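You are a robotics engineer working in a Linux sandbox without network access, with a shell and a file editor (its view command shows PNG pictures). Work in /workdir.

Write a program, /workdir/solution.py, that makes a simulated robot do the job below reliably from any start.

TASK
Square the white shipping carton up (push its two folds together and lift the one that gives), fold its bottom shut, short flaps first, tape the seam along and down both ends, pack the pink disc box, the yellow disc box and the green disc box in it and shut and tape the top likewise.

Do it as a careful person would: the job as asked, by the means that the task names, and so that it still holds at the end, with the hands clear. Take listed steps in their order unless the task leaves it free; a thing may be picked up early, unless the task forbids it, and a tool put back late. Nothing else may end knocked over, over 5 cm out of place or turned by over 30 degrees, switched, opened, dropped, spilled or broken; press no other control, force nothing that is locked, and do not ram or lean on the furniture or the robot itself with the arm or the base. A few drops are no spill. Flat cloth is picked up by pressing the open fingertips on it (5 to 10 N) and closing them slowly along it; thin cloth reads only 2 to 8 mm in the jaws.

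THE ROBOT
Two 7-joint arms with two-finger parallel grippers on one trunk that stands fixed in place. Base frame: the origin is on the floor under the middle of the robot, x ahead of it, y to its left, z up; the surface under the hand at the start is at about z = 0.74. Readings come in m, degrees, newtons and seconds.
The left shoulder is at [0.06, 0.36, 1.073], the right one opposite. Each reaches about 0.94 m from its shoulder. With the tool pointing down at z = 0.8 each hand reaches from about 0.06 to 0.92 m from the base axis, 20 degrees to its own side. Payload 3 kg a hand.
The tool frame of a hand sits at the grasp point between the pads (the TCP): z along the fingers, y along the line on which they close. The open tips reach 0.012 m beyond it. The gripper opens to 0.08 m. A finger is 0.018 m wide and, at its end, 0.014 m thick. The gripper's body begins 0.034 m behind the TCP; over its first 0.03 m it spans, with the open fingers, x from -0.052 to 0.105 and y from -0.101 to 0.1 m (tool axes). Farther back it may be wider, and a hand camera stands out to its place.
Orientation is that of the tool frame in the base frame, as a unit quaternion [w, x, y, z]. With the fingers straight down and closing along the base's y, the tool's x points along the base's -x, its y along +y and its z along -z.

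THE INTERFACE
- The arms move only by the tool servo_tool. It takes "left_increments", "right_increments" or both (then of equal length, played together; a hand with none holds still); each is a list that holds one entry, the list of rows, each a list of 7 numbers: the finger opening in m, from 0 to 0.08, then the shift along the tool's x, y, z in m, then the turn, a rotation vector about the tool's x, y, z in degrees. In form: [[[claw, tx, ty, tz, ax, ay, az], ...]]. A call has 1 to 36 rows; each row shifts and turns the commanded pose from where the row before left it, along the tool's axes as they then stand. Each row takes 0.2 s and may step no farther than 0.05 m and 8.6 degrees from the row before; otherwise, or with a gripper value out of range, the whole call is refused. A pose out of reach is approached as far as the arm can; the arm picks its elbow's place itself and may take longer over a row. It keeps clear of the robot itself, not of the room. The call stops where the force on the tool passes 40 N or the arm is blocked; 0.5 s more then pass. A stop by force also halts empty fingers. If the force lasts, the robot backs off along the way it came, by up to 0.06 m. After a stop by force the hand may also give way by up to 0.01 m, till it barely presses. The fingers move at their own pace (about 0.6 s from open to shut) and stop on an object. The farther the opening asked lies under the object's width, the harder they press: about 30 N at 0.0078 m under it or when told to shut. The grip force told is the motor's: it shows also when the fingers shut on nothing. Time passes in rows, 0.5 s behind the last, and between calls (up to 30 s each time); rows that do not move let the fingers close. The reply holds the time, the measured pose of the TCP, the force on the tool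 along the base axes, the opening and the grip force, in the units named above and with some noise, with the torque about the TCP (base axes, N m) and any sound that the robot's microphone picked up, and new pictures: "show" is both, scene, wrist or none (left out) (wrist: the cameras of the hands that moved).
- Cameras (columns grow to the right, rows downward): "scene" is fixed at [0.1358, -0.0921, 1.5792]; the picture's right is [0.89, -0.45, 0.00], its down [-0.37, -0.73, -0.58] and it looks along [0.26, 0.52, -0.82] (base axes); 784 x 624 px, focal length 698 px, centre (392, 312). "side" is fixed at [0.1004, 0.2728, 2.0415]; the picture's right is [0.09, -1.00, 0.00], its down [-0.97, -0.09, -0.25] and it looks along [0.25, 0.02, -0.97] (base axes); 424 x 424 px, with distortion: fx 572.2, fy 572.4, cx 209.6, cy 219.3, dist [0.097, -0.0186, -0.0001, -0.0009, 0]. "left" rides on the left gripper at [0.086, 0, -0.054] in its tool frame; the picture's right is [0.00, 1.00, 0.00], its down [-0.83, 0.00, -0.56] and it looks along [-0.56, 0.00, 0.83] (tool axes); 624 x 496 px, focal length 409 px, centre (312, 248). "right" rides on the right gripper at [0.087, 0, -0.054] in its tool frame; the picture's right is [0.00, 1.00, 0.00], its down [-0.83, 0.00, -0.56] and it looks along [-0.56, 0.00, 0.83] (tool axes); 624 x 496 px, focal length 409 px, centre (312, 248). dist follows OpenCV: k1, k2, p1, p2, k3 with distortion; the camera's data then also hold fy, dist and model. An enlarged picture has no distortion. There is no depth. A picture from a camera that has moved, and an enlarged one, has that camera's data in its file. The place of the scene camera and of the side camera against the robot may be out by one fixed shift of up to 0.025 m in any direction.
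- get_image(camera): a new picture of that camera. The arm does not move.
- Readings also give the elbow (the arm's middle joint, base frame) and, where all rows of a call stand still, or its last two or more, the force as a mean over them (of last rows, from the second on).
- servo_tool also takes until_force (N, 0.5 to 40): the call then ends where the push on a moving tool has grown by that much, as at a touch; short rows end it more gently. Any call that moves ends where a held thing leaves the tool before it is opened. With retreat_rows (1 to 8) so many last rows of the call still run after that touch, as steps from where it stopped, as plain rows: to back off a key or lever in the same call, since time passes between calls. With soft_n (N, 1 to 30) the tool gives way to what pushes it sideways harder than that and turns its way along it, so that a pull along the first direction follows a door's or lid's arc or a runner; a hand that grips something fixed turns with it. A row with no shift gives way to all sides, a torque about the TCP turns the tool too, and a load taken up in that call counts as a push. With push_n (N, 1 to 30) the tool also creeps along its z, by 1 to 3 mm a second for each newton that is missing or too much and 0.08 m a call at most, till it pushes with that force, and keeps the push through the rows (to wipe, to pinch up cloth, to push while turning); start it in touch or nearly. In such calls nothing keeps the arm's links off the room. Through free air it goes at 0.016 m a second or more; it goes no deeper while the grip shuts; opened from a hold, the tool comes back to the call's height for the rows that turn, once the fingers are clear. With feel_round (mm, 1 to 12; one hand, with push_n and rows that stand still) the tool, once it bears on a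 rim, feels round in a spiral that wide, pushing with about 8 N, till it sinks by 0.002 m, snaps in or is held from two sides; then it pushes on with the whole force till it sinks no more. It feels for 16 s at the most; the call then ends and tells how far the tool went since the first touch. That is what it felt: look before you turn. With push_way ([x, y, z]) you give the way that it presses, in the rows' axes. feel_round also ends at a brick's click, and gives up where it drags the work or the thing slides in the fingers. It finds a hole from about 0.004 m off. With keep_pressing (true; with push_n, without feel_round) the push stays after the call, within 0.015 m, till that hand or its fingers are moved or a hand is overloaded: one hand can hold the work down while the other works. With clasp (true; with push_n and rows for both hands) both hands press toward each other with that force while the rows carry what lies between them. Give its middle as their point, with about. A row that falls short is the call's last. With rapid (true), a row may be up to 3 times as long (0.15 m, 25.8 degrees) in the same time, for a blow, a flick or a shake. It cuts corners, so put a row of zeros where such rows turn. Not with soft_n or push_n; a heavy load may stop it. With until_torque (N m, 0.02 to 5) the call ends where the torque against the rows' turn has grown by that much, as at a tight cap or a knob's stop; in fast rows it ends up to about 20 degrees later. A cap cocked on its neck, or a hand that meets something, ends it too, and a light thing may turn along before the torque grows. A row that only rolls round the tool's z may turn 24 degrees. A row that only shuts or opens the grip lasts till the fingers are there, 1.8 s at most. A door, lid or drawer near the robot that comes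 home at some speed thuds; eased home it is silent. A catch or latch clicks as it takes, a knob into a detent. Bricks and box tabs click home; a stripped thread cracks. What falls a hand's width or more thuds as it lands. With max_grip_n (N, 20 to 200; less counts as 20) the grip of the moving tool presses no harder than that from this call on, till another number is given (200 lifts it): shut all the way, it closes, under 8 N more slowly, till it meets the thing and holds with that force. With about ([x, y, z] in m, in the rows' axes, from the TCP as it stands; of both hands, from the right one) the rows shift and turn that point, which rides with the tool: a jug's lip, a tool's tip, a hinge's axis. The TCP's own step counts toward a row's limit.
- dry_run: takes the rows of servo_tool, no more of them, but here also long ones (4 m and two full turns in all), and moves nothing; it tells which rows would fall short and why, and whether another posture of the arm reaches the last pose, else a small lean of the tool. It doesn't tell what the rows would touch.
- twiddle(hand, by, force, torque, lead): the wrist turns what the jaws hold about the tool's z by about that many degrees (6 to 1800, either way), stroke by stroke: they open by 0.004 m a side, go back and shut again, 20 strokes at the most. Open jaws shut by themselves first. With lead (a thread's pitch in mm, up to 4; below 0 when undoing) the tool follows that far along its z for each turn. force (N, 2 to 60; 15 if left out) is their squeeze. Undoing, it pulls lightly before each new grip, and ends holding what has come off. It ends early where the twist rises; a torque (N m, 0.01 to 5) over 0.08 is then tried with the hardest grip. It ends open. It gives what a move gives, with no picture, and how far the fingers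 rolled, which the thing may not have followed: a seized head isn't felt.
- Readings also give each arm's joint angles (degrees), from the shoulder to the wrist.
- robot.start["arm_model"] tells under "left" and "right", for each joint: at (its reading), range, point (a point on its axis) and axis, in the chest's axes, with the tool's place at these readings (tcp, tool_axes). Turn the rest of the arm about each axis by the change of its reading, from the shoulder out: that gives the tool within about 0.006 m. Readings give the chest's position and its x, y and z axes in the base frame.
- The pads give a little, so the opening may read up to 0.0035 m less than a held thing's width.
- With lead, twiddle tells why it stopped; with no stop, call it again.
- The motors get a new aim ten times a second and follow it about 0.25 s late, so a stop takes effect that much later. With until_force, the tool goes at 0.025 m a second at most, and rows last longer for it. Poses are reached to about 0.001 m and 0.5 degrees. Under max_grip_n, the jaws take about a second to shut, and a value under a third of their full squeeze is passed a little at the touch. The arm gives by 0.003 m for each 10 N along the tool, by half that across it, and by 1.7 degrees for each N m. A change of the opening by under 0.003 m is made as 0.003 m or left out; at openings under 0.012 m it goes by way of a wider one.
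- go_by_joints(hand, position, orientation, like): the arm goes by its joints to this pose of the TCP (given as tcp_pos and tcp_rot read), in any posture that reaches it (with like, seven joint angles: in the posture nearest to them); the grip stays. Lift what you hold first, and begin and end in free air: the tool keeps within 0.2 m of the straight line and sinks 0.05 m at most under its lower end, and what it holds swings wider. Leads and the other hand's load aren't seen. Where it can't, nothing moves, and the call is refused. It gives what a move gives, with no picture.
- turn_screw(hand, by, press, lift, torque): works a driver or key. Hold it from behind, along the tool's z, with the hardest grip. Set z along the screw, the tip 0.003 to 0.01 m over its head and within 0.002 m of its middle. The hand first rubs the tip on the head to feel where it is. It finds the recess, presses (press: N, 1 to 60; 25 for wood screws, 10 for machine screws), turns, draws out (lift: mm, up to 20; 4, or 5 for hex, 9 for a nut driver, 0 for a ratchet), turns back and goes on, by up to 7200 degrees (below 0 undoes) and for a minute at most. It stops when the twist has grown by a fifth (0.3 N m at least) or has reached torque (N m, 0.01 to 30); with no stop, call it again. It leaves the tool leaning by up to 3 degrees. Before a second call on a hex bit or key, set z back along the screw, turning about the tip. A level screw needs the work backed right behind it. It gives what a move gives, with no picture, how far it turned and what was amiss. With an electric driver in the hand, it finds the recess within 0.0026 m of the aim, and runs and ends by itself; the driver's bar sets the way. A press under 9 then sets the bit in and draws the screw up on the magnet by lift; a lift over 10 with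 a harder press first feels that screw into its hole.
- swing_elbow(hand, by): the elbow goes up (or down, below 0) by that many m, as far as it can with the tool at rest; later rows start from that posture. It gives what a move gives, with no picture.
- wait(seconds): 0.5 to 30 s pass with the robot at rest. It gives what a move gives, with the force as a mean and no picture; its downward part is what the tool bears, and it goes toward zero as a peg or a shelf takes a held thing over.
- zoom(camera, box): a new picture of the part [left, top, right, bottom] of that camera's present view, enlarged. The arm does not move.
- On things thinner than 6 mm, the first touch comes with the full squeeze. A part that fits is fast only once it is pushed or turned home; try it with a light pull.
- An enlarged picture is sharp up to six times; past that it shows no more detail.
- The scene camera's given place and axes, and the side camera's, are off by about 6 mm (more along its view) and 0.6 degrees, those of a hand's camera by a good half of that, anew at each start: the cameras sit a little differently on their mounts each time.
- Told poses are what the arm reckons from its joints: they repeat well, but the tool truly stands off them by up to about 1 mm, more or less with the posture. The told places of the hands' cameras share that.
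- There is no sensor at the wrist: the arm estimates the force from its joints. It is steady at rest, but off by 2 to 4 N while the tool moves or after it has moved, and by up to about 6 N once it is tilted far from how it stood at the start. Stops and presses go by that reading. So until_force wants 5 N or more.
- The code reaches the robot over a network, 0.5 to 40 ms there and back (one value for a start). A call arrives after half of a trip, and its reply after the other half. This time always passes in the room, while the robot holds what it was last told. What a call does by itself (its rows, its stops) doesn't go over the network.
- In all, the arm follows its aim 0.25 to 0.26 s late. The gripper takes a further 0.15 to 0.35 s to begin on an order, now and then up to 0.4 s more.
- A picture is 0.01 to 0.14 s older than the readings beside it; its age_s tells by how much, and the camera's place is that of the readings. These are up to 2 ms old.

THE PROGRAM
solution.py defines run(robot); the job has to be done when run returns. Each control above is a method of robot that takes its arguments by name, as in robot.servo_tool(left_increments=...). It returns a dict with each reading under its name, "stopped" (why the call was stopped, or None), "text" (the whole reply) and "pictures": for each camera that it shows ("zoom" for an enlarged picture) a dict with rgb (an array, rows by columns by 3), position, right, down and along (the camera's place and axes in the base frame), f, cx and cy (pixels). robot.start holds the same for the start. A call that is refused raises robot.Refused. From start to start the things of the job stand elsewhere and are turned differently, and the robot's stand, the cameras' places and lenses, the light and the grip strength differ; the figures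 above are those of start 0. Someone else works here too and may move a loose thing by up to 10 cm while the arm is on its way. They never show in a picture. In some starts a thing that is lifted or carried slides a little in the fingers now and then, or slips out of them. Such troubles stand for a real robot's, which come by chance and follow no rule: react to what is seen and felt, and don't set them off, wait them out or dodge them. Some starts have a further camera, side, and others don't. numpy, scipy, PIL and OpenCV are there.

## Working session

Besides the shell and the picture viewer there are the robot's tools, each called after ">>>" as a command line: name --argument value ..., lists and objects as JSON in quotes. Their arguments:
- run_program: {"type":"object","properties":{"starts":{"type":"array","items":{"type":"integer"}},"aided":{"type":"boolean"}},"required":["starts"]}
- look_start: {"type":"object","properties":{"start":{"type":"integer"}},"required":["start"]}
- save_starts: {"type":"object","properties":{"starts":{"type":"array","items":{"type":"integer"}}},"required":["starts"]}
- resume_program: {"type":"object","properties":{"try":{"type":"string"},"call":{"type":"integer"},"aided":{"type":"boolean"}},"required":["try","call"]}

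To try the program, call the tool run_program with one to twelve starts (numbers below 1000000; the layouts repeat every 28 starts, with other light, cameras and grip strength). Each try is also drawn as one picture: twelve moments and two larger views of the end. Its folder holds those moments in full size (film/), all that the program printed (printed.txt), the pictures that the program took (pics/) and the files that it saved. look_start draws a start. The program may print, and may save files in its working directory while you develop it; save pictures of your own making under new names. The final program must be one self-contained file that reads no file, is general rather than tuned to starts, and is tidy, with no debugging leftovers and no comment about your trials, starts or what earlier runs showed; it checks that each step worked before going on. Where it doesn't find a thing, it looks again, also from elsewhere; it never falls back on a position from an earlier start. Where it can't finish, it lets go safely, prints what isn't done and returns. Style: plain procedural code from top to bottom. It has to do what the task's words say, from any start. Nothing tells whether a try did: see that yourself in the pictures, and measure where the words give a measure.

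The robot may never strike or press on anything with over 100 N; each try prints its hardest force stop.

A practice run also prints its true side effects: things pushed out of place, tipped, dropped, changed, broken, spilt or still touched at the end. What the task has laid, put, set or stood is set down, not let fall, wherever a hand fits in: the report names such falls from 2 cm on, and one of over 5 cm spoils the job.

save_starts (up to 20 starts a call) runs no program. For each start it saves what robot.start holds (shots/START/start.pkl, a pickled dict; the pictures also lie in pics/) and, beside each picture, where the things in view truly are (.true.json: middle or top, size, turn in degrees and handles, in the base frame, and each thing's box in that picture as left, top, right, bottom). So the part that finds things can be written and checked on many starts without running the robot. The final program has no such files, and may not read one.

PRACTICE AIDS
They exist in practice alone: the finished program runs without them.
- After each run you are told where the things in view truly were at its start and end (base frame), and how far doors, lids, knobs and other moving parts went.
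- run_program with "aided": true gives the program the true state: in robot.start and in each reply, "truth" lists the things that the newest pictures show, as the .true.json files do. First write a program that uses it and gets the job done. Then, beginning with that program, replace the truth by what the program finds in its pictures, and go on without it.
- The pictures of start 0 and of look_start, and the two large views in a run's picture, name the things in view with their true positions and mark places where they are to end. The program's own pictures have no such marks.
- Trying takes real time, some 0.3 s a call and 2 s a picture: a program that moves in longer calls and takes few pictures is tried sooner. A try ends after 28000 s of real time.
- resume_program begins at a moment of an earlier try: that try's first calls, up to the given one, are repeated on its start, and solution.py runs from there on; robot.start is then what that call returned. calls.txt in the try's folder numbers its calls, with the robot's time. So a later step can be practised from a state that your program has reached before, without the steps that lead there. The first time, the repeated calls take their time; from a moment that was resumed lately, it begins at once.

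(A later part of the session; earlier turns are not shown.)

```bash
cd /workdir && sed -n 1,290p src/job.py
```

```text
# ---------------------------------------------------------------- taking hold and letting go

def grip(hand, least, most, what, squeeze=200):
    if not least < set_jaws(hand, 0.0, squeeze) < most:
        raise Snag('the %s does not sit in the hand' % what)


def withdraw(hand, opening, by=0.05):
    set_jaws(hand, opening)
    S['held'].pop(hand, None)
    work(**{hand: backed(S[hand], by)}, step=0.01)


def put_back(hand):
    """Sets what the hand holds down where it was taken."""
    home = S['held'][hand]
    if np.linalg.norm((S[hand][0] - home[0])[:2]) > 0.01:
        reach(hand, [home])
    if not servo(**{hand: raised(home, 0.03)}, step=0.012):
        servo(**{hand: raised(home, -0.004)}, step=0.003, until_force=6)
    pause(1)
    note('down', hand)  # dev
    if 'gun place' in S and jaws(hand) > 0.015:
        S['at']['tape gun'] = S.pop('gun place')
    withdraw(hand, float(np.clip(jaws(hand) + 0.02, 0.05, 0.08)))


def let_go():
    """Sets down what the hands hold, and takes them up. A hand that holds the carton down is the last to leave."""
    pause(1)
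    for hand in HANDS:
        sync(hand)
        if jaws(hand) < 0.015:
            S['held'].pop(hand, None)
    for hand in list(S['held']):
        servo(**{hand: above(hand, S[hand])}, step=0.01)
    for hand in HANDS:
        if hand not in S['held'] and S[hand][2] == 0:
            if jaws(hand) > 0.0012:
                servo(**{hand: shifted(hand, -0.04 * Z)}, step=0.004, until_force=6)
            servo(**{hand: S[hand][:2] + (min(jaws(hand) + 0.015, 0.08),)}, hold=3)
        servo(**{hand: shifted(hand, 0.015 * (Z - S[hand][1][:, 2]))}, step=0.005)
    for hand in HANDS:
        servo(**{hand: above(hand, S[hand])}, step=0.015)
    for hand in list(S['held']):
        put_back(hand)


# ---------------------------------------------------------------- making room

def carried_along(pose, start, end):
    """Where a hand's pose goes if it rides on a thing that goes from start to end."""
    turn = rot(Z, end[2] - start[2])
    return placed(0 * Z, end) + turn @ (pose[0] - placed(0 * Z, start)), turn @ pose[1], pose[2]


def lower_onto(name, hand, grasp, peek=None):
    """Makes the grasp true by where the hand sees the thing from nearby, and feels its way to it:
    along the fingers, or straight down if it has looked from another pose."""
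    move(**{hand: peek or backed(grasp, PEEK)}, step=0.025)
    seen = seen_again(name, hand)
    if seen is None:
        raise Snag('the %s is not where it was' % name)
    grasp, S['at'][name] = carried_along(grasp, S['at'][name], seen), seen
    for aside in (0, 0.0025, -0.0025, 0.005, -0.005):
        tried = moved(grasp, aside * grasp[1][:, 1])
        hover = raised(tried, 0.045) if peek else backed(tried, 0.033)
        move(**{hand: hover}, step=0.015)
        servo(**{hand: tried}, step=0.005, until_force=7)
        if np.linalg.norm(S[hand][0] - tried[0]) < 0.007:
            return
        print('     !! felt', I(measured(hand)[0] * 1e3))  # dev
        work(**{hand: hover}, step=0.008)
    raise Snag('the fingers do not get round the %s' % name)


def drag(hand, path):
    """Open fingertips press on a thing and take it along the path."""
    move(**{hand: raised(path[0], 0.012)}, step=0.02)
    free = force(hand)[2]
    for depth in np.arange(0.003, 0.014, 0.002):
        work(**{hand: raised(path[0], -depth)}, step=0.005, hold=2)
        if force(hand)[2] - free > 8:
            break
    work(**{hand: [raised(pose, -depth) for pose in path]}, step=0.007, turn=3, hold=2)
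    work(**{hand: shifted(hand, 0.03 * Z)}, step=0.01)


def shift_box(name, kept_clear):
    """Slides a box to a place where it is in nobody's way and easy to grasp."""
    def go(_):
        options = [(goal, [backed(hold, PEEK), hold, carried_along(hold, box, goal)]) for box, hold in itertools.islice(sliding_holds(name), 5)
                   for goal in itertools.islice(free_places(name, box, hold, kept_clear), 0, 12, 6)]
        return options[reach(hand, *(path for _, path in options))]

    hand = S['lead']
    goal, (peek, hold, there) = approach(name, go, hand)
    print('   shift', name, I(S['at'][name] * (1e3, 1e3, 1)), I(goal * (1e3, 1e3, 1)), 'askew %d' % wrap(azimuth(hold[1][:, 0]) - S['at'][name][2], 180))  # dev
    if name in COLOURS:
        lower_onto(name, hand, hold)
        grip(hand, 0.027, 0.078, name + ' box')
        there = there[:2] + (0.0,)
        work(**{hand: [raised(S[hand], 0.003), raised(there, 0.003), there]}, step=0.006, turn=4)
        withdraw(hand, hold[2])
    else:
        move(**{hand: peek}, step=0.025)
        drag(hand, [hold, there])
    S['at'][name] = goal


def drag_flat_carton(goal, gain):
    """Open fingertips press on the carton's middle and take it along. They turn farther than it is to turn, as it lags."""
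    def go(flat):
        route = drag_route(flat, goal)
        print('   route', *[I(at * (1e3, 1e3, 1)) for at in route])  # dev
        return reach_either([(hand, [tip_at(placed(0.012 * Z, at), frame(-Z, heading(flat[2] + turn + gain * (at[2] - flat[2]))), 0.08)
                                     for at in route]) for hand in HANDS[::-1] for turn in (90, 270)])

    drag(*approach('flat carton', go, *HANDS))
    see_carton('flat carton', goal)


def lay_out():
    """Chooses where to work, clears that place of boxes, fetches far ones while the way is free, and brings the flat carton there."""
    S['work'] = choose_work_place()
    print('   work', I(S['work'] * (1e3, 1e3, 1)), S['dbg'])  # dev
    goal = choose_flat_place(carton(), S['work'])
    print('   flat', I(goal * (1e3, 1e3, 1)), S['dbg'])  # dev
    needed = np.vstack([work_sweep(S['work']), flat_sweep(goal)])
    for colour in COLOURS:
        if room(needed, [colour]) < 0.014 or beyond_reach(S['at'][colour]) > 0.07 and any(sliding_holds(colour)):
            find_again(colour, True)
            shift_box(colour, needed)
            find_again(colour, True)
    gain = 1.1
    for _ in range(6):
        if same_place(carton(), goal, 0.012, 5):
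            return
        asked = wrap(goal[2] - carton()[2])
        drag_flat_carton(goal, gain)
        if abs(asked) > 8:
            gain = np.clip(gain / max(1 - wrap(goal[2] - carton()[2]) / asked, 0.1), 1, 2)
    raise Snag('the flat carton does not come to its place')


# ---------------------------------------------------------------- squaring the carton up and turning it over

def square_up():
    """Pushes the folds together and lifts them, well past square, as the card springs back. Leaves it on a short wall."""
    def go(flat):
        wide = [raised(pose, 0.012) for pose in fold_poses(flat, 2, 0, -0.024, 0)]
        reach_both([[first] + path[::5] for first, path in zip(wide, fold_paths(flat, OPENING))])
        return flat, wide

    flat, wide = approach('flat carton', go, *HANDS)
    opening, aside = fold_paths(flat, OPENING), heading(flat[2] + 90)
    move(*wide, step=0.02)
    work(*(raised(path[0], 0.004) for path in opening), step=0.004)
    work(opening[0][0], opening[1][0], step=0.001)
    work(*opening, hold=2)
    pause(30)
    pause(15)
    work(*fold_paths(flat, EASING))
    work(shifted('left', 0.03 * (Z + aside)), shifted('right', 0.03 * Z - 0.02 * aside), step=0.006)


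def is_squared():
    return see_carton('lying sleeve', lying_pose(carton()))


def stand_up(shut):
    """Pinches a long flap of the lying carton, and stands the carton at the work place with that end on top."""
    hand, (before, pinch, *swing, off) = approach(S['form'], lambda lying: reach_either(standing_paths(lying, S['work'], shut)), *HANDS)
    print('   stand', hand, round(90 - np.degrees(np.arccos(-pinch[1][2, 2]))))  # dev
    move(**{hand: before})
    work(**{hand: pinch}, step=0.01)
    grip(hand, 0.0012, 0.006, 'flap')
    work(**{hand: swing}, step=0.008, turn=4, hold=2)
    set_jaws(hand, 0.04)
    work(**{hand: off}, step=0.01)


def stands(shut):
    return see_carton(standing_form(shut), opened(S['work'], 0 if shut else 5))


def standing_form(shut):
    return 'standing carton' if shut else 'standing sleeve'


def tip_over():
    """Takes the carton between both hands and lays it on its far end, with its mouth toward the robot."""
    pose, place, slopes = carton(), lying_place(S['work']), (50, 65)
    steep = slopes[reach_both(*(tipping_outline(pose, place, steep) for steep in slopes), dislike=1.5)]
    print('   steep', steep)  # dev
    work(*clasping_paths(pose, steep), step=0.01, until_force=10)
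    work(*clasp_poses(pose, pose, 0, 0, -0.008, steep), step=0.008, hold=3)
    free = force('left') - force('right')
    for press in np.arange(0.002, 0.013, 0.0015):
        work(*clasp_poses(pose, pose, 0, 0, press, steep), step=0.004, hold=3)
        if (force('left') - force('right') - free) @ heading(pose[2] + 90) > 22:
            break
    else:
        raise Snag('the carton is not between the hands')
    work(*tipping_paths(pose, place, press, steep), step=0.006, turn=3, hold=2)
    work(*clasp_poses(pose, place, 90, 0, -0.025, steep), step=0.006)


def lies():
    return see_carton('lying carton', opened(lying_place(S['work'])))


# ---------------------------------------------------------------- folding the flaps

SHORT_FLAPS, LONG_FLAPS = [4, 5], [6, 7]


def fold_short_flaps(packed):
    """Folds both at once, so that the carton stays where it is, and holds them past level till the creases have set."""
    def go(pose):
        far, near = (short_flap_path(pose, packed, end, 100 if packed else 105) for end in (1, -1))
        options = [led(far, near), led(near, far)]
        return options[reach_both(*([path[::5] for path in paths] for paths in options))]

    left, right = approach(S['form'], go, *HANDS)
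    move(left[0], right[0], step=0.02)
    work(left, right)
    note('shorts', 'left', 'right')  # dev
    pause(20)
    work(left[:8:-1], right[:8:-1])


def short_flaps_folded(packed):
    see_carton(S['form'], np.r_[carton()[:4], 62, 62, carton()[LONG_FLAPS]], *SHORT_FLAPS)
    return carton()[SHORT_FLAPS].min() > 35


def fold_long_flaps(packed):
    """The lead hand keeps the short flaps down till the first long flap lies on them, and then folds the second."""
    def go(pose):
        keeping, second, first = long_flap_paths(pose, packed)
        reach_both(led(keeping[:1] + keeping + [second[0], second[-1]], first[:1] + first[-1:] * 5))
        return keeping, second, first, heading(pose[2] + 90)

    keeping, second, first, aside = approach(S['form'], go, *HANDS)
    move(*led(raised(keeping[0], 0.056), first[0]), step=0.02)
    work(*led(keeping[0], None), step=0.006, hold=2)
    work(*led(None, first), step=0.004)
    note('A', 'left', 'right')  # dev
    work(*led(keeping[1:] + second[:1], None), step=0.02)
    work(*led(second, None), step=0.004)
    work(*led(raised(second[-1], -0.0035), raised(first[-1], -0.0035)), hold=2)
    note('longs', 'left', 'right')  # dev
    pause(20)
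    work(*led(second[:-7:-1], first[:-7:-1]), step=0.01)
    work(shifted('left', 0.02 * (Z + aside)), shifted('right', 0.02 * (Z - aside)), step=0.01)


def long_flaps_folded(packed):
    see_carton(S['form'], opened(carton(), 0, 80, 50), *LONG_FLAPS)
    return carton()[LONG_FLAPS].min() > 30


def spread_long_flaps():
    """Bends both long flaps outward, so that the hand can go down to the rim between them."""
    def go(pose):
        paths = spreading_paths(pose)
        reach_both([path[::5] for path in paths])
        return paths

    paths = approach(S['form'], go, *HANDS)
    move(*(raised(path[0], 0.03) for path in paths), step=0.02)
    work(*paths, step=0.006, hold=10)
    work(*([path[4], path[3], raised(path[3], 0.06)] for path in paths), step=0.01)


def long_flaps_spread():
    see_carton(S['form'], opened(carton(), 0, 0, -58), *LONG_FLAPS)
    return carton()[LONG_FLAPS].max() < -40


# ---------------------------------------------------------------- taping

def roll(top, ahead, *keys):
    """Takes the roller through these places (way, height, lean). Gives what was heard."""
    before = len(S['heard'])
    work(right=[rolling(top, ahead, *key) for key in keys], step=0.004, turn=3, hold=3)
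    S['log'] += ' %s:%s%s' % (I(np.array(keys[-1][:2]) * 1e3).replace('-', ''), I([force('right') @ ahead] if abs(keys[-1][0]) > 0.1 else [force('right')[2]]), ('g%d' % (jaws('right') * 1e4 % 100) if jaws('right') > 0.022 else '') + ''.join(w[0].upper() for w in S['heard'][before:]))  # dev
```

```bash
cd /workdir && sed -n 290,564p src/job.py
```

```text
    S['log'] += ' %s:%s%s' % (I(np.array(keys[-1][:2]) * 1e3).replace('-', ''), I([force('right') @ ahead] if abs(keys[-1][0]) > 0.1 else [force('right')[2]]), ('g%d' % (jaws('right') * 1e4 % 100) if jaws('right') > 0.022 else '') + ''.join(w[0].upper() for w in S['heard'][before:]))  # dev
    if not 0.018 < jaws('right') < 0.03:
        raise Snag('the tape gun does not sit in the hand')
    return S['heard'][before:]


def tape_is_cut():
    return [sound for sound in S['heard'] if sound in ('rip', 'snap')][-1:] == ['snap']


def press_on(top, ahead, key, inward, free):
    """Takes the roller to a place, and inward from there till tape is heard to come off or it presses hard. Gives that place."""
    key, inward = np.array(key), np.array(inward)
    for _ in range(16):
        if 'rip' in roll(top, ahead, key) or (force('right') - free[0]) @ (inward[0] * ahead - inward[1] * Z) > 8 \
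                or jaws('right') > free[1] + 0.001:
            return key
        key[:2] += 0.0015 * inward
    raise Snag('the roller does not meet the carton')


def tape_wall(top, ahead, way, heights, lean):
    roll(top, ahead, (way, heights[0], lean))
    free, inward = (force('right'), jaws('right')), -np.sign(way)
    for height in heights:
        way = press_on(top, ahead, (way, height, lean), (inward, 0), free)[0]
    return way


def run_tape(top, ahead, holding):
    """Up the far end, along the seam and down the near end, where tipping the gun back cuts the tape."""
    S['log'] = '   '  # dev
    move(right=[rolling(top, ahead, -0.13, 0.03, 5), rolling(top, ahead, -0.126, DOWN, 5)], step=0.01)
    way = tape_wall(top, ahead, -0.119, WALL_HEIGHTS[::-1], 5)
    roll(top, ahead, (way - 0.004, 0.005, 5), (way, 0.016, 5), (-0.094, 0.016, 3))
    free = force('right'), jaws('right')
    height = press_on(top, ahead, (-0.094, 0.0135, 3), (0, -1), free)[1] - 0.001
    for way in (-0.078, -0.055, -0.03, 0, 0.03, 0.06, 0.094):
        roll(top, ahead, (way, height, np.interp(way, (-0.094, 0, 0.094), (3, -18, 34))))
        height += np.clip(0.0002 * (force('right')[2] - free[0][2] - 8), -0.001, 0.002)
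        if way == 0:
            work(left=holding[1:5], step=0.02)
            work(left=holding[5], step=0.004, hold=2)
    roll(top, ahead, (0.103, height + 0.002, 42), (0.114, 0.01, 56), (0.121, 0.002, 70))
    way = tape_wall(top, ahead, 0.119, WALL_HEIGHTS, 76)
    for lean in range(44, 11, -4):
        if tape_is_cut() or 'snap' in roll(top, ahead, (way + 0.001, DOWN, lean)):
            break
    print(S.pop('log'))  # dev
    work(right=[rolling(top, ahead, 0.135, DOWN + 0.008, lean), rolling(top, ahead, 0.145, 0.06, lean)], step=0.012)


def take_gun(grasp):
    """Takes the gun by the handle with a finger against the roll, which keeps it from turning in the hand."""
    lower_onto('tape gun', 'right', grasp, gun_peek('tape gun', S['at']['tape gun'], grasp))
    work(right=shifted('right', 0.011 * heading(S['at']['tape gun'][2])), step=0.002, hold=1)
    grip('right', 0.019, 0.025, 'tape gun')
    S['held']['right'] = carried_along(S['right'], S['at']['tape gun'], S.setdefault('gun place', S['at']['tape gun']))
    work(right=raised(S['right'], 0.02), step=0.005)
    gun_check()  # dev
    work(right=raised(S['right'], 0.25), step=0.012)


def tape_seam(packed):
    def go(pose):
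        top, ahead, left = site(pose, rim_height(packed) + 0.0015)
        grasp, holding = gun_grasp(S['at']['tape gun']), holding_path(pose, packed)
        beside = [rolling(top - 0.03 * left, ahead, 0, 0.07, -5), rolling(top - 0.17 * left, ahead, -0.11, 0.06, 5)]
        reach_both((holding[:1] * 5 + holding + holding[-1:] * 7,
                    [grasp, raised(grasp, 0.27), beside[1]] + taping_path(pose, packed) + beside + [raised(grasp, 0.27)]))
        return top, ahead, grasp, holding, beside

    return_gun()
    find_again('tape gun')
    top, ahead, grasp, holding, beside = approach(S['form'], go, 'left')
    move(left=raised(holding[0], 0.06))
    work(left=holding[0], step=0.005, hold=2)
    take_gun(grasp)
    move(right=beside[1], step=0.02, turn=4)
    run_tape(top, ahead, holding)
    work(left=raised(holding[-1], 0.06), step=0.01)
    work(right=beside + [raised(S['held']['right'], 0.27)], step=0.02, turn=4)
    put_back('right')


def drag_gun(name):
    def go(gun):
        goal = handier_place(name)
        print('   shift gun', I(gun * (1e3, 1e3, 1)), I(goal * (1e3, 1e3, 1)))  # dev
        paths = dragging_paths(name, goal)
        return paths[reach('right', *paths)]

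    drag('right', approach(name, go, 'right'))


def turn_gun_over(name, path):
    (grasp, *up), (touching, *down) = path[:-7], path[-7:]
    lower_onto(name, 'right', grasp, gun_peek(name, S['at'][name], grasp))
    grip('right', 0.016, 0.025, 'tape gun', squeeze=20)
    work(right=up, step=0.008, turn=4, hold=3)
    servo(right=raised(touching, -0.04), step=0.004, until_force=5)
    work(right=down, step=0.008, turn=4, hold=2)
    withdraw('right', 0.046)
    S['at'][name] = S['gun place']


def return_gun():
    """Takes the gun back to its place if it has slipped from the hand."""
    def go(gun):
        paths = returning_paths(name, gun)
        return paths[reach('right', *paths)]

    for _ in range(6):
        if 'gun place' not in S:
            return
        name = find_upright_or_fallen('tape gun')
        if name == 'tape gun' and same_place(S['at'][name], S['gun place'], 0.02, 12):
            del S['gun place']
        elif not returning_paths(name, S['at'][name]):
            drag_gun(name)
        elif name == 'tape gun':
            take_gun(approach(name, go, 'right')[0])
            put_back('right')
        else:
            turn_gun_over(name, approach(name, go, 'right'))
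    raise Snag('the tape gun does not come back to its place')


def shows_tape(views, points):
    tones = [lookup(view['tone'], project(view, points)) for view in views]
    print('     tape', [round(float(np.mean(tone[:, :2].sum(1) > 0.5)), 2) for tone in tones])  # dev
    return any(np.mean(tone[:, :2].sum(1) > 0.5) > 0.75 for tone in tones)


def is_taped(packed):
    """There is tape along the seam, as low as the flaps lie when they are flat, and down each end that a hand can look at."""
    see_carton(S['form'], opened(carton(), 0, 90, 90))
    views, top = S['views'], rim_height(packed) + 0.001
    pose = refine(views, SHAPES[S['form']], opened(carton(), 0, 90, 90), (6, 4, 3))
    if not shows_tape(views, placed(lattice(np.linspace(-0.095, 0.095, 20), (-0.008, 0.008), [top]), pose)):
        return False
    S['at'][S['form']] = pose
    for end in (-1, 1):
        points = placed(lattice([end * (LENGTH + 0.001)], (-0.008, 0, 0.008), top - np.linspace(0.008, 0.028, 5)), pose)
        if end > 0 or not shows_tape(views, points):
            closer = look_at(points.mean(0), -end * heading(pose[2]), 62, 0.36)
            if closer and not shows_tape(closer, points):
                return False
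    return True


# ---------------------------------------------------------------- packing

def right_box(name):
    """Stands a fallen box up again."""
    def go(_):
        options = righting_paths(name)
        return options[reach(hand, *([backed(path[0], PEEK)] + path for _, path in options))]

    hand = S['lead']
    goal, (grasp, *swing) = approach(name, go, hand)
    print('   shift: right', name, I(S['at'][name] * (1e3, 1e3, 1)), I(goal * (1e3, 1e3, 1)))  # dev
    lower_onto(name, hand, grasp)
    grip(hand, 0.072, 0.078, name + ' box')
    S['held'][hand] = S[hand]
    work(**{hand: swing[:-1]}, step=0.012, turn=5)
    S['held'][hand], S['at'][name] = swing[-1], goal
    put_back(hand)


def pack(colour):
    """Takes a box by its faces, a little off its middle, and stands it in the carton."""
    def go(box):
        grasps = [grasp for _, grasp in easy_grasps(colour, box)]
        whole_ways = [[grasp, above(hand, grasp), above(hand, put), put] for grasp in grasps]
        return grasps[reach(hand, *whole_ways, *([grasp] for grasp in grasps)) % len(grasps)]

    hand = S['lead']
    for _ in range(6):
        name = find_upright_or_fallen(colour)
        if name == colour and easy_grasps(name, S['at'][name]):
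            break
        if name != colour and righting_paths(name):
            right_box(name)
        else:
            shift_box(name, placed(slab(0.15, 0.15, 0.04), carton()))
    else:
        raise Snag('the %s box cannot be taken' % colour)
    put = slot_pose(carton(), S['slots'][0])
    lower_onto(colour, hand, approach(colour, go, hand))
    grip(hand, 0.028, 0.035, colour + ' box')
    S['held'][hand] = S[hand]
    work(**{hand: above(hand, S[hand])}, step=0.015)
    reach(hand, [put])
    move(**{hand: raised(put, 0.17)}, step=0.02)
    if seen_again(S['form'], HANDS[hand == 'left']) is None:
        put = slot_pose(find_again(S['form']), S['slots'][0])
        move(**{hand: raised(put, 0.17)}, step=0.02, turn=6)
    servo(**{hand: put}, step=0.006, until_force=8)
    S['slots'] = S['slots'][1:] + S['slots'][:1]
    note('in', hand)  # dev
    if S[hand][0][2] > put[0][2] + 0.025:
        raise Snag('the %s box does not go in' % colour)
    withdraw(hand, 0.037, 0.11)


def shows_inside(views, colour):
    points = placed(slab(LENGTH - 0.02, WIDTH - 0.015, 0.08), carton())
    print('     inside', [round(float(np.mean(likeness(lookup(view['tone'], project(view, points)), colour) > 0.4)), 2) for view in views])  # dev
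    return any(np.mean(likeness(lookup(view['tone'], project(view, points)), colour) > 0.4) > 0.03 for view in views)


def is_packed(colour):
    see_carton(S['form'], carton())
    if not (shows_inside(S['views'], colour) or shows_inside(look_at(placed(0.05 * Z, carton()), heading(carton()[2]), 80), colour)):
        return False
    S['at'] = {name: pose for name, pose in S['at'].items() if colour not in name}
    return True


# ---------------------------------------------------------------- the job

STEPS = [('look the table over', survey, None), ('bring the flat carton within reach', lay_out, None),
         ('square the carton up', square_up, is_squared), ('stand it bottom up', stand_up, stands, False),
         ('fold the short bottom flaps', fold_short_flaps, short_flaps_folded, False),
         ('fold the long bottom flaps', fold_long_flaps, long_flaps_folded, False),
         ('tape the bottom', tape_seam, is_taped, False), ('put the tape gun back', return_gun, None),
         ('lay the carton down', tip_over, lies), ('stand it upright', stand_up, stands, True),
         ('spread the long top flaps', spread_long_flaps, long_flaps_spread),
         *[('pack the %s box' % colour, pack, is_packed, colour) for colour in COLOURS],
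         ('fold the short top flaps', fold_short_flaps, short_flaps_folded, True),
         ('fold the long top flaps', fold_long_flaps, long_flaps_folded, True),
         ('tape the top', tape_seam, is_taped, True), ('put the tape gun back', return_gun, None)]


def carry_out(words, action, check, *arguments):
    """Does a step, and again if it has not worked. Tells whether it is done."""
    if not mark(words): return False  # dev
    for _ in range(5):
        try:
            try:
                action(*arguments)
            except (Snag, S['robot'].Refused) as snag:
                print('Trouble while trying to %s: %s.' % (words, snag))
                trouble()  # dev
                let_go()
                if check is None:
                    continue
            if check is None or check(*arguments):
                return True
            print('It has not worked to %s.' % words)
        except (Snag, S['robot'].Refused) as snag:
            print('Cannot go on: %s.' % snag)
            return False
    return False


def run(robot):
    begin(robot)
    to_do = list(STEPS)
    RESUMING(robot, to_do)  # dev
    try:
        while to_do and carry_out(*to_do[0]):
            del to_do[0]
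    except Exception as error:
        print('Cannot go on: %r.' % error)
        CRASHED()  # dev
    try:
        if to_do:
            let_go()
        if 'work' in S:
            park(*HANDS)
    except (Snag, robot.Refused) as snag:
        print('The hands stay where they are: %s.' % snag)
    print('Not done: %s.' % '; '.join(words for words, *_ in to_do) if to_do else 'The carton is packed and taped.')
```

```bash
cd /workdir && cat src/find.py src/paths.py
```

```text
# ---------------------------------------------------------------- finding things

CLEAR = 0.42


def look(*cameras):
    return [prepare(camera, S['robot'].get_image(camera=camera)['pictures'][camera]) for camera in cameras or HANDS]


def look_at(target, way, slope=62, distance=0.42):
    """The views of a target, about along a way, from the hand on its side: none if that hand cannot get there."""
    hand = 'right' if (target - placed(0 * Z, S['work'])) @ heading(S['work'][2] + 90) < -0.05 else S['lead']
    paths = [[looking(target, rot(Z, turn) @ way, slope, distance)] for turn in (0, -25, 25, -50, 50)]
    try:
        make_way(hand, paths[0])
        reach(hand, *paths)
    except Snag:
        return []
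    return look(hand)


def lookouts(guess, close=False):
    """Views from where the hands are, then from over the place where a thing should be, and from over each part of the table."""
    if not close:
        yield look()
    targets = [placed(np.array([0.25, -aside, 0]), S['at']['wall']) for aside in (0.45, 0.15, 0.75)]
    for target in targets if guess is None else [placed(0.05 * Z, guess)] + targets:
        views = look_at(target, S['inward'])
        if views:
            yield views


def find(*guesses, sights=None):
    """Each guess is a name and a pose or None. Notes the pose of the one that is seen best, and gives its name and the views."""
    for views in sights or lookouts(guesses[0][1]):
        name, pose, _, share = max(((name,) + spot(name, guess, views) for name, guess in guesses), key=lambda fit: fit[2])
        judge(name, pose, share)  # dev
        if share > CLEAR:
            S['at'][name] = pose
            return name, views
    raise Snag('the %s is not found' % guesses[0][0])


def find_again(name, close=False):
    find((name, S['at'][name]), sights=lookouts(S['at'][name], close))
    return S['at'][name]


def find_upright_or_fallen(thing):
    """Looks closely at a box or the gun, which may have fallen on another face. Gives the name that it then goes by."""
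    names = (thing, 'fallen ' + thing)
    guess = next(S['at'][name] for name in names if name in S['at'])
    found = find(*((name, guess) for name in names), sights=lookouts(guess, True))[0]
    S['at'].pop(names[found == thing], None)
    return found


def note_table(pose):
    S['at']['wall'] = pose
    S.update(inward=heading(pose[2]), corner=placed(0 * Z, pose))
    S['wall'] = heading(pose[2] + 90), S['corner'] @ heading(pose[2] + 90) + 0.012


def survey():
    """Finds the table and all that stands on it, and how the hands' cameras sit on their mounts."""
    first = look(*HANDS, 'scene')
    table = find_table(first)
    if table is None:
        move(*(raised(S[hand], 0.05) for hand in HANDS))
        raise Snag('the table is not seen')
    note_table(refine(first[:2], table_shape, table, (30, 22, 14, 9, 6)))
    S['work'] = np.r_[placed(np.array([0.2, -0.43, 0]), table)[:2], table[2]]
    S['lead'] = HANDS[int(S['work'][1] < -0.1)]
    park(*HANDS)
    views = look()
    seen = [(table_shape, refine(views + first[:2], table_shape, S['at']['wall'], (22, 14, 9, 6)))]
    seen += [(SHAPES[name], pose) for name in THINGS for pose, _, share in [spot(name, None, views)] if share > 0.3]
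    note_table(calibrate(views + first[:2], seen)[0])
    print('   table', I(S['at']['wall'] * (1e3, 1e3, 1)))  # dev
    for name in THINGS:
        find((name, None), sights=itertools.chain([[mounted(view, S['mounts']) for view in views]], lookouts(None, True)))
    S.update(form='flat carton', slots=SLOTS, lane=S['wall'][1] - placed(0 * Z, S['at']['tape gun']) @ S['wall'][0])


def carton():
    return S['at'][S['form']]


def see_carton(form, guess, *flaps):
    """Parks the hands, and tells whether the carton has taken this form, near the guess. Notes it, and the angles of these flaps."""
    park(*HANDS)
    before, (S['form'], views) = S['form'], find((form, guess), (S['form'], carton()))
    if S['form'] != before:
        del S['at'][before]
    if flaps:
        S['at'][S['form']] = fit_flaps(views, SHAPES[S['form']], carton(), flaps)
        print('     flaps', I(carton()[3:]))  # dev
    print('     truth', brief(S['T']))  # dev
    S['views'] = views
    return S['form'] == form


def same_place(pose, other, shift=0.008, turn=4):
    return np.linalg.norm(pose[:2] - other[:2]) < shift and abs(wrap(pose[2] - other[2], 180)) < turn


def seen_again(name, *hands):
    """A thing's pose as these hands see it now, if it is near where it was."""
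    shape, views = SHAPES[name], look(*hands)
    tries = [refine(views, shape, S['at'][name], (first, 14, 9, 6, 4, 3)) for first in (14, 30)]
    pose = max(tries, key=lambda at: agreement(views, shape, at, 3))
    share = agreement(views, shape, pose, 3)[1]
    judge(name, pose, share, 'again')  # dev
    return pose if share > 0.4 and same_place(pose, S['at'][name], 0.012, 12) else None


def approach(name, go, *hands):
    """go(pose) takes the hands over a thing. It is called anew if the thing has been moved meanwhile. Gives what go gives."""
    for _ in range(4):
        planned = S['at'][name]
        outcome, pose = go(planned), seen_again(name, *hands)
        if pose is not None and same_place(pose, planned):
            return outcome
        park(*hands)
        if same_place(find_again(name, name in BOXES), planned):
            return go(S['at'][name])
    raise Snag('the %s does not stay in its place' % name)


# ---------------------------------------------------------------- the hands' paths, for a carton that lies or stands at a pose

def smooth(keys, steps):
    """The rows of keys, with so many put between them that no column changes by more than its step."""
    keys, rows = np.array(keys, float), []
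    for a, b in zip(keys, keys[1:]):
        count = max(1, int(np.ceil((np.abs(b - a) / steps).max())))
        rows += [a + (b - a) * (i + 1) / count for i in range(count)]
    return [keys[0]] + rows


def site(pose, height=0.0):
    """The point so high over a pose, and the ways ahead and to the left there."""
    return placed(height * Z, pose), heading(pose[2]), heading(pose[2] + 90)


def if_far(allowance):
    """An allowance that is made only where the work is far from the left arm."""
    return allowance * (S['lead'] == 'right')


def rim_height(packed):
    return DEPTH + (0.001 if packed else FLAP)


def fold_poses(flat, opened, lean, squeeze, shift):
    """Both hands on the folds, the sleeve opened and its lower long wall leaning by so many degrees on the edge that stays down."""
    middle, _, left = site(flat)
    apex = middle + (shift - 0.03) * left
    first = apex + (0.2 * cos(lean) - squeeze / 2) * left + (0.2 * sin(lean) + 0.0047) * Z
    second = apex - (0.14 * cos(opened - lean) - squeeze / 2) * left + (0.14 * sin(opened - lean) + 0.003) * Z
    return (tip_at(first, frame(leaning(-left, max(0, opened - lean - 22)), -left), 0.04, (0.009, 0, 0.0085)),
            tip_at(second, frame(leaning(left, min(0.55 * lean, 30, 20 + (opened - lean) / 2)), -left), 0.04, (-0.009, 0, 0.005)))


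def fold_paths(flat, keys, steps=(4, 3, 0.0033, 0.01)):
    return [list(path) for path in zip(*(fold_poses(flat, *key) for key in smooth(keys, steps)))]


OPENING = [(2, 0, -0.02, 0), (2, 0, 0.017, 0), (6, 0, 0.021, 0), (12, 0, 0.019, 0), (20, 0, 0.016, 0), (45, 25, 0.01, 0),
           (90, 53, 0.004, 0.02), (128, 68, 0.003, 0.04)]
EASING = [OPENING[-1], (105, 72, 0.002, 0.1), (85, 72, 0, 0.12), (75, 70, -0.004, 0.12)]


def standing_path(lying, place, shut, pitch):
    """A hand pinches the lying carton's right long flap, and turns it up about its middle on the way to its place.
    The steeper it points down, the lower it takes the flap, to stay clear of the short flap on top.
    Hanging from that flap, a skewed sleeve sags nearly square."""
    middle, ahead, left = site(lying, LENGTH * cos(lying[3]))
    up = rot(ahead, -lying[3]) @ Z
    pinch = middle - WIDTH * left + np.interp(pitch, (25, 45), (0.062, 0.035)) * up - (DEPTH / 2 + FLAP - 0.018) * ahead
    grip = frame(ahead * cos(pitch) - up * sin(pitch), up)

    def carried(share, height):
        turn = rot(Z, wrap(place[2] - lying[2]) * share) @ rot(left, 90 * share) @ rot(ahead, lying[3] * share)
        centre = middle + (placed(0.75 * WIDTH * sin(lying[3]) * X, place) - middle) * share
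        return np.array([*centre[:2], TABLE + height]) + turn @ (pinch - middle), turn @ grip, 0.0

    def lowest(share):
        return LENGTH * cos(90 * share) + (rim_height(shut) - DEPTH / 2) * sin(90 * share)

    swing = [carried(0, lowest(0) + 0.025)] + [carried(s, lowest(s) + 0.025) for s in np.linspace(0.1, 1, 10)]
    return [(pinch - 0.05 * ahead, grip, 0.06), (pinch, grip, 0.06)] + swing + [carried(1, lowest(1)), carried(1, lowest(1) + 0.05)[:2] + (0.04,)]


def standing_paths(lying, place, shut):
    return [(hand, standing_path(lying, place, shut, pitch)) for hand in HANDS[::-1] for pitch in (25, 35, 45)]


def short_flap_path(pose, packed, end, deepest):
    """Shut fingers behind the short flap at an end. The hand is turned so that its camera misses the long flap."""
    rim, ahead, _ = site(pose, rim_height(packed) - 0.0035)
    inward, path = -end * ahead, []
    aside = SIDE[S['lead']] * np.cross(inward, Z)
    for angle in range(-20, deepest + 1, 5):
        axes = rot(np.cross(inward, Z), 15 + 15 * np.clip(angle / 90, 0, 1)) @ frame(-Z, aside * cos(24) - inward * sin(24))
        flap, behind = sin(angle) * inward + cos(angle) * Z, sin(angle) * Z - cos(angle) * inward
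        path.append(tip_at(rim - LENGTH * inward + 0.05 * flap + 0.016 * behind + 0.01 * aside, axes, 0.0, (0, 0, 0.003)))
    return path


LONG_FLAP_WAY = [(0, 0.0695), (0.0176, 0.0657), (0.0338, 0.0585), (0.0467, 0.0467), (0.051, 0.032), (0.05, 0.018), (0.048, 0.0085)]
SPREAD_FLAP_WAY = [(-0.09, 0.032), (-0.055, 0.032), (-0.035, 0.048), (-0.016, 0.062)]
SPREADING_WAY = [(0.017, 0.052), (0, 0.051), (-0.02, 0.045), (-0.035, 0.031), (-0.045, 0.01), (-0.045, -0.014)]


def long_flap_paths(pose, packed):
    """The lead hand's pose on the short flaps with its way from there, its way over its long flap, and the other hand's."""
    rim, _, left = site(pose, rim_height(packed))
    way, own = (SPREAD_FLAP_WAY if packed else [(-0.03, 0.069)]) + LONG_FLAP_WAY, SIDE[S['lead']] * left
    first, second = ([tip_at(rim + (WIDTH - inward) * out + height * Z, frame(leaning(-out, 45), out), 0.08)
                      for inward, height in way] for out in (-own, own))
    keeping = tip_at(rim + 0.038 * own - 0.006 * Z, frame(-Z, own), 0.08)
    return [keeping, raised(keeping, 0.1), raised(second[0], 0.11 - way[0][1])], second, first


def spreading_paths(pose):
    rim, _, left = site(pose, rim_height(True))
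    return [[tip_at(rim + (WIDTH - inward) * out + height * Z, frame(leaning(-out, 15 + if_far(10)), out), 0.0)
             for inward, height in SPREADING_WAY] for out in (left, -left)]


ROLLER = np.array([0.141, -0.0505, 0.029])
GRIP = np.array([-0.031, -0.0185, 0.032]), frame(leaning(X, -12), -X)
WALL_HEIGHTS = (-0.008, -0.025, -0.04)
DOWN = WALL_HEIGHTS[-1]


def gun_grasp(gun):
    return placed(GRIP[0] - 0.008 * X, gun), rot(Z, gun[2]) @ GRIP[1], 0.046


def gun_peek(name, gun, grasp):
    """The pose near a grasp from which the hand sees most of the gun."""
    up, ahead = (0.15, 0.15) if 'fallen' in name else (0.11, 0.05)
    return moved(grasp, up * Z + ahead * heading(gun[2]))


def turning_path(gun, place, side):
    """The fingers hold the end of the fallen gun's handle like a hinge. They raise it about its roller end till it hangs,
    take it to the place, lean it forward and lay it down on its right face. The hand's camera is on one side or the other."""
    def hinge(pose, face, angle, lean, lift=0.0):
        way, handle = heading(pose[2]), rot(Y, angle) @ (-0.288, -0.018 * face, 0.028)
        return placed(handle + (0.153, 0, lift), pose), frame(leaning(way, lean), side * face * way), 0.0

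    up = [hinge(gun, -1, angle, 0) for angle in range(0, 71, 10)] + [hinge(gun, -1, 84, 15, 0.09)]
    down = [hinge(place, 1, 78, 35, 0.09)] + [hinge(place, 1, angle, 0.45 * angle) for angle in range(78, -1, -13)]
    return [up[0][:2] + (0.046,)] + up[1:] + down


def gun_press(gun, askew, lean, off):
    """Open fingertips on top of the gun, over its roll or so far off its middle."""
    way = heading(gun[2] + askew)
    point = placed(np.array([0.033, 0, 0.057]), gun) - off * way
    return tip_at(point, frame(leaning(way, lean), way), 0.026, TIP - 0.009 * np.sign(lean) * X)


def rolling(top, ahead, way, height, lean):
    """The hand pose that puts the roller's axle so far toward the seam's near end and so high over it, the gun leaning that way."""
    right = np.cross(ahead, Z)
    axes = rot(right, lean) @ np.column_stack([-Z, ahead, right])
    return top - way * ahead + height * Z + axes @ (GRIP[0] - ROLLER), axes @ GRIP[1], 0.0


def taping_path(pose, packed):
    """The right hand's way in outline, in step with holding_path."""
    top, ahead, _ = site(pose, rim_height(packed) + 0.0015)
    keys = [(-0.13, DOWN, 5), (-0.1, 0.01, 5)] + [(0, 0.01, -18)] * 6
    return [rolling(top, ahead, *key) for key in keys + [(0.1, 0.01, 36), (0.12, -0.01, 76), (0.115, DOWN, 76), (0.115, DOWN, 30)]]


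def holding_path(pose, packed):
    """The left hand presses astride the seam at its near end, and later, out of the gun's way, beside the tape."""
    top, ahead, left = site(pose, rim_height(packed) - 0.0025)
    near = tip_at(top - 0.075 * ahead + if_far(20) * 0.00015 * Z, frame(leaning(ahead, if_far(20)), -ahead), 0.045)
    side = tip_at(top + 0.03 * ahead + 0.052 * left, frame(leaning(-left, 40), left), 0.05, (0.009, 0, 0.012))
    return [near, raised(near, 0.06), (near[0] + 0.08 * Z + 0.17 * left + 0.02 * ahead, near[1], 0.05),
            (side[0] + 0.08 * Z + 0.08 * left,) + side[1:], raised(side, 0.02), side]


def clasp_poses(pose, place, tilt, lift, press, steep):
    """Both hands with the edge of a pad on a long wall, as only the pads grip card; their other fingers are over the shut end.
    The carton is tilted toward its far end by so many degrees, and as far on its way to the place.
    While it is upright, the wrists are so steeply above and behind the pads."""
    at = np.array(pose[:3]) + np.r_[np.subtract(place[:2], pose[:2]), wrap(place[2] - pose[2])] * tilt / 90
    middle, ahead, left = site(at, (DEPTH / 2 + FLAP) * cos(tilt) + (LENGTH + 0.0015) * sin(tilt) + lift)
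    point, wrist = (rot(left, tilt) @ v for v in (0.022 * Z - 0.015 * ahead, sin(steep) * Z - cos(steep) * ahead))
    poses = []
    for inward in (-left, left):
        R = frame(inward * cos(33) - wrist * sin(33), np.cross(wrist, left))
        poses.append(tip_at(middle + point + (press - WIDTH - 0.0015) * inward, R, 0.08, (0, -0.04 * np.sign(R[:, 1] @ wrist), 0.012)))
    return poses


def lying_place(work):
    return np.r_[placed(if_far(0.025 * Y - 0.015 * X), work)[:2], work[2] + if_far(18)]


def clasping_paths(pose, steep):
    return [[moved(beside, 0.1 * Z + 0.05 * heading(pose[2])), beside] for beside in clasp_poses(pose, pose, 0, 0, -0.025, steep)]


def tipping_paths(pose, place, press, steep=50):
    keys = [(tilt, 0.006) for tilt in range(0, 91, 10)] + [(90, -0.001)]
    return [list(path) for path in zip(*(clasp_poses(pose, place, *key, press, steep) for key in keys))]


def tipping_outline(pose, place, steep=50):
    return [first + path[::3] for first, path in zip(clasping_paths(pose, steep), tipping_paths(pose, place, 0, steep))]


SLOTS = [(0.036, 0.027), (0.036, -0.027), (-0.036, 0.027), (-0.036, -0.027)]
BOX_GRIP = 2 * BOX[2] - 0.005
PEEK = 0.06


def slot_pose(pose, slot):
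    """The hand holds a box, a little off its middle, on the carton's floor, with its camera inside the flaps."""
    return placed(np.array([*slot, 0.0062 + BOX_GRIP]), pose), frame(-Z, -np.sign(slot[0]) * heading(pose[2])), 0.0


def box_grasp(box, askew=0, off=0.012, lean=0):
    way = heading(box[2] + askew)
    return placed(np.array([off, 0, BOX_GRIP]), box), frame(leaning(way, lean), way), 0.08 if askew else 0.056


def top_press(box, askew, lean):
    """Open fingertips on top of a lying box."""
    way = heading(box[2] + askew)
    return tip_at(placed(2 * LYING_BOX[2] * Z, box), frame(leaning(way, lean), way), 0.036, TIP - 0.009 * (lean > 0) * X)


def edge_grasp(box):
    """The hand leans back over an edge of a lying box, and takes it across its whole width."""
    return placed(np.array([-0.023, 0, 0.021]), box), frame(leaning(heading(box[2]), 45), heading(box[2])), 0.08


def righting_path(box, place):
    """That edge is turned to the top on the way to the place."""
    grasp, middle = edge_grasp(box), placed(LYING_BOX[2] * Z, box)

    def carried(share, height):
        turn = rot(Z, share * (place[2] - box[2])) @ rot(heading(box[2] + 90), 90 * share)
        return placed(height * Z, box + share * (place - box)) + turn @ (grasp[0] - middle), turn @ grasp[1], 0.0

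    return [grasp] + [carried(share, 0.13) for share in np.linspace(0, 1, 6)] + [carried(1, BOX[2])]
```

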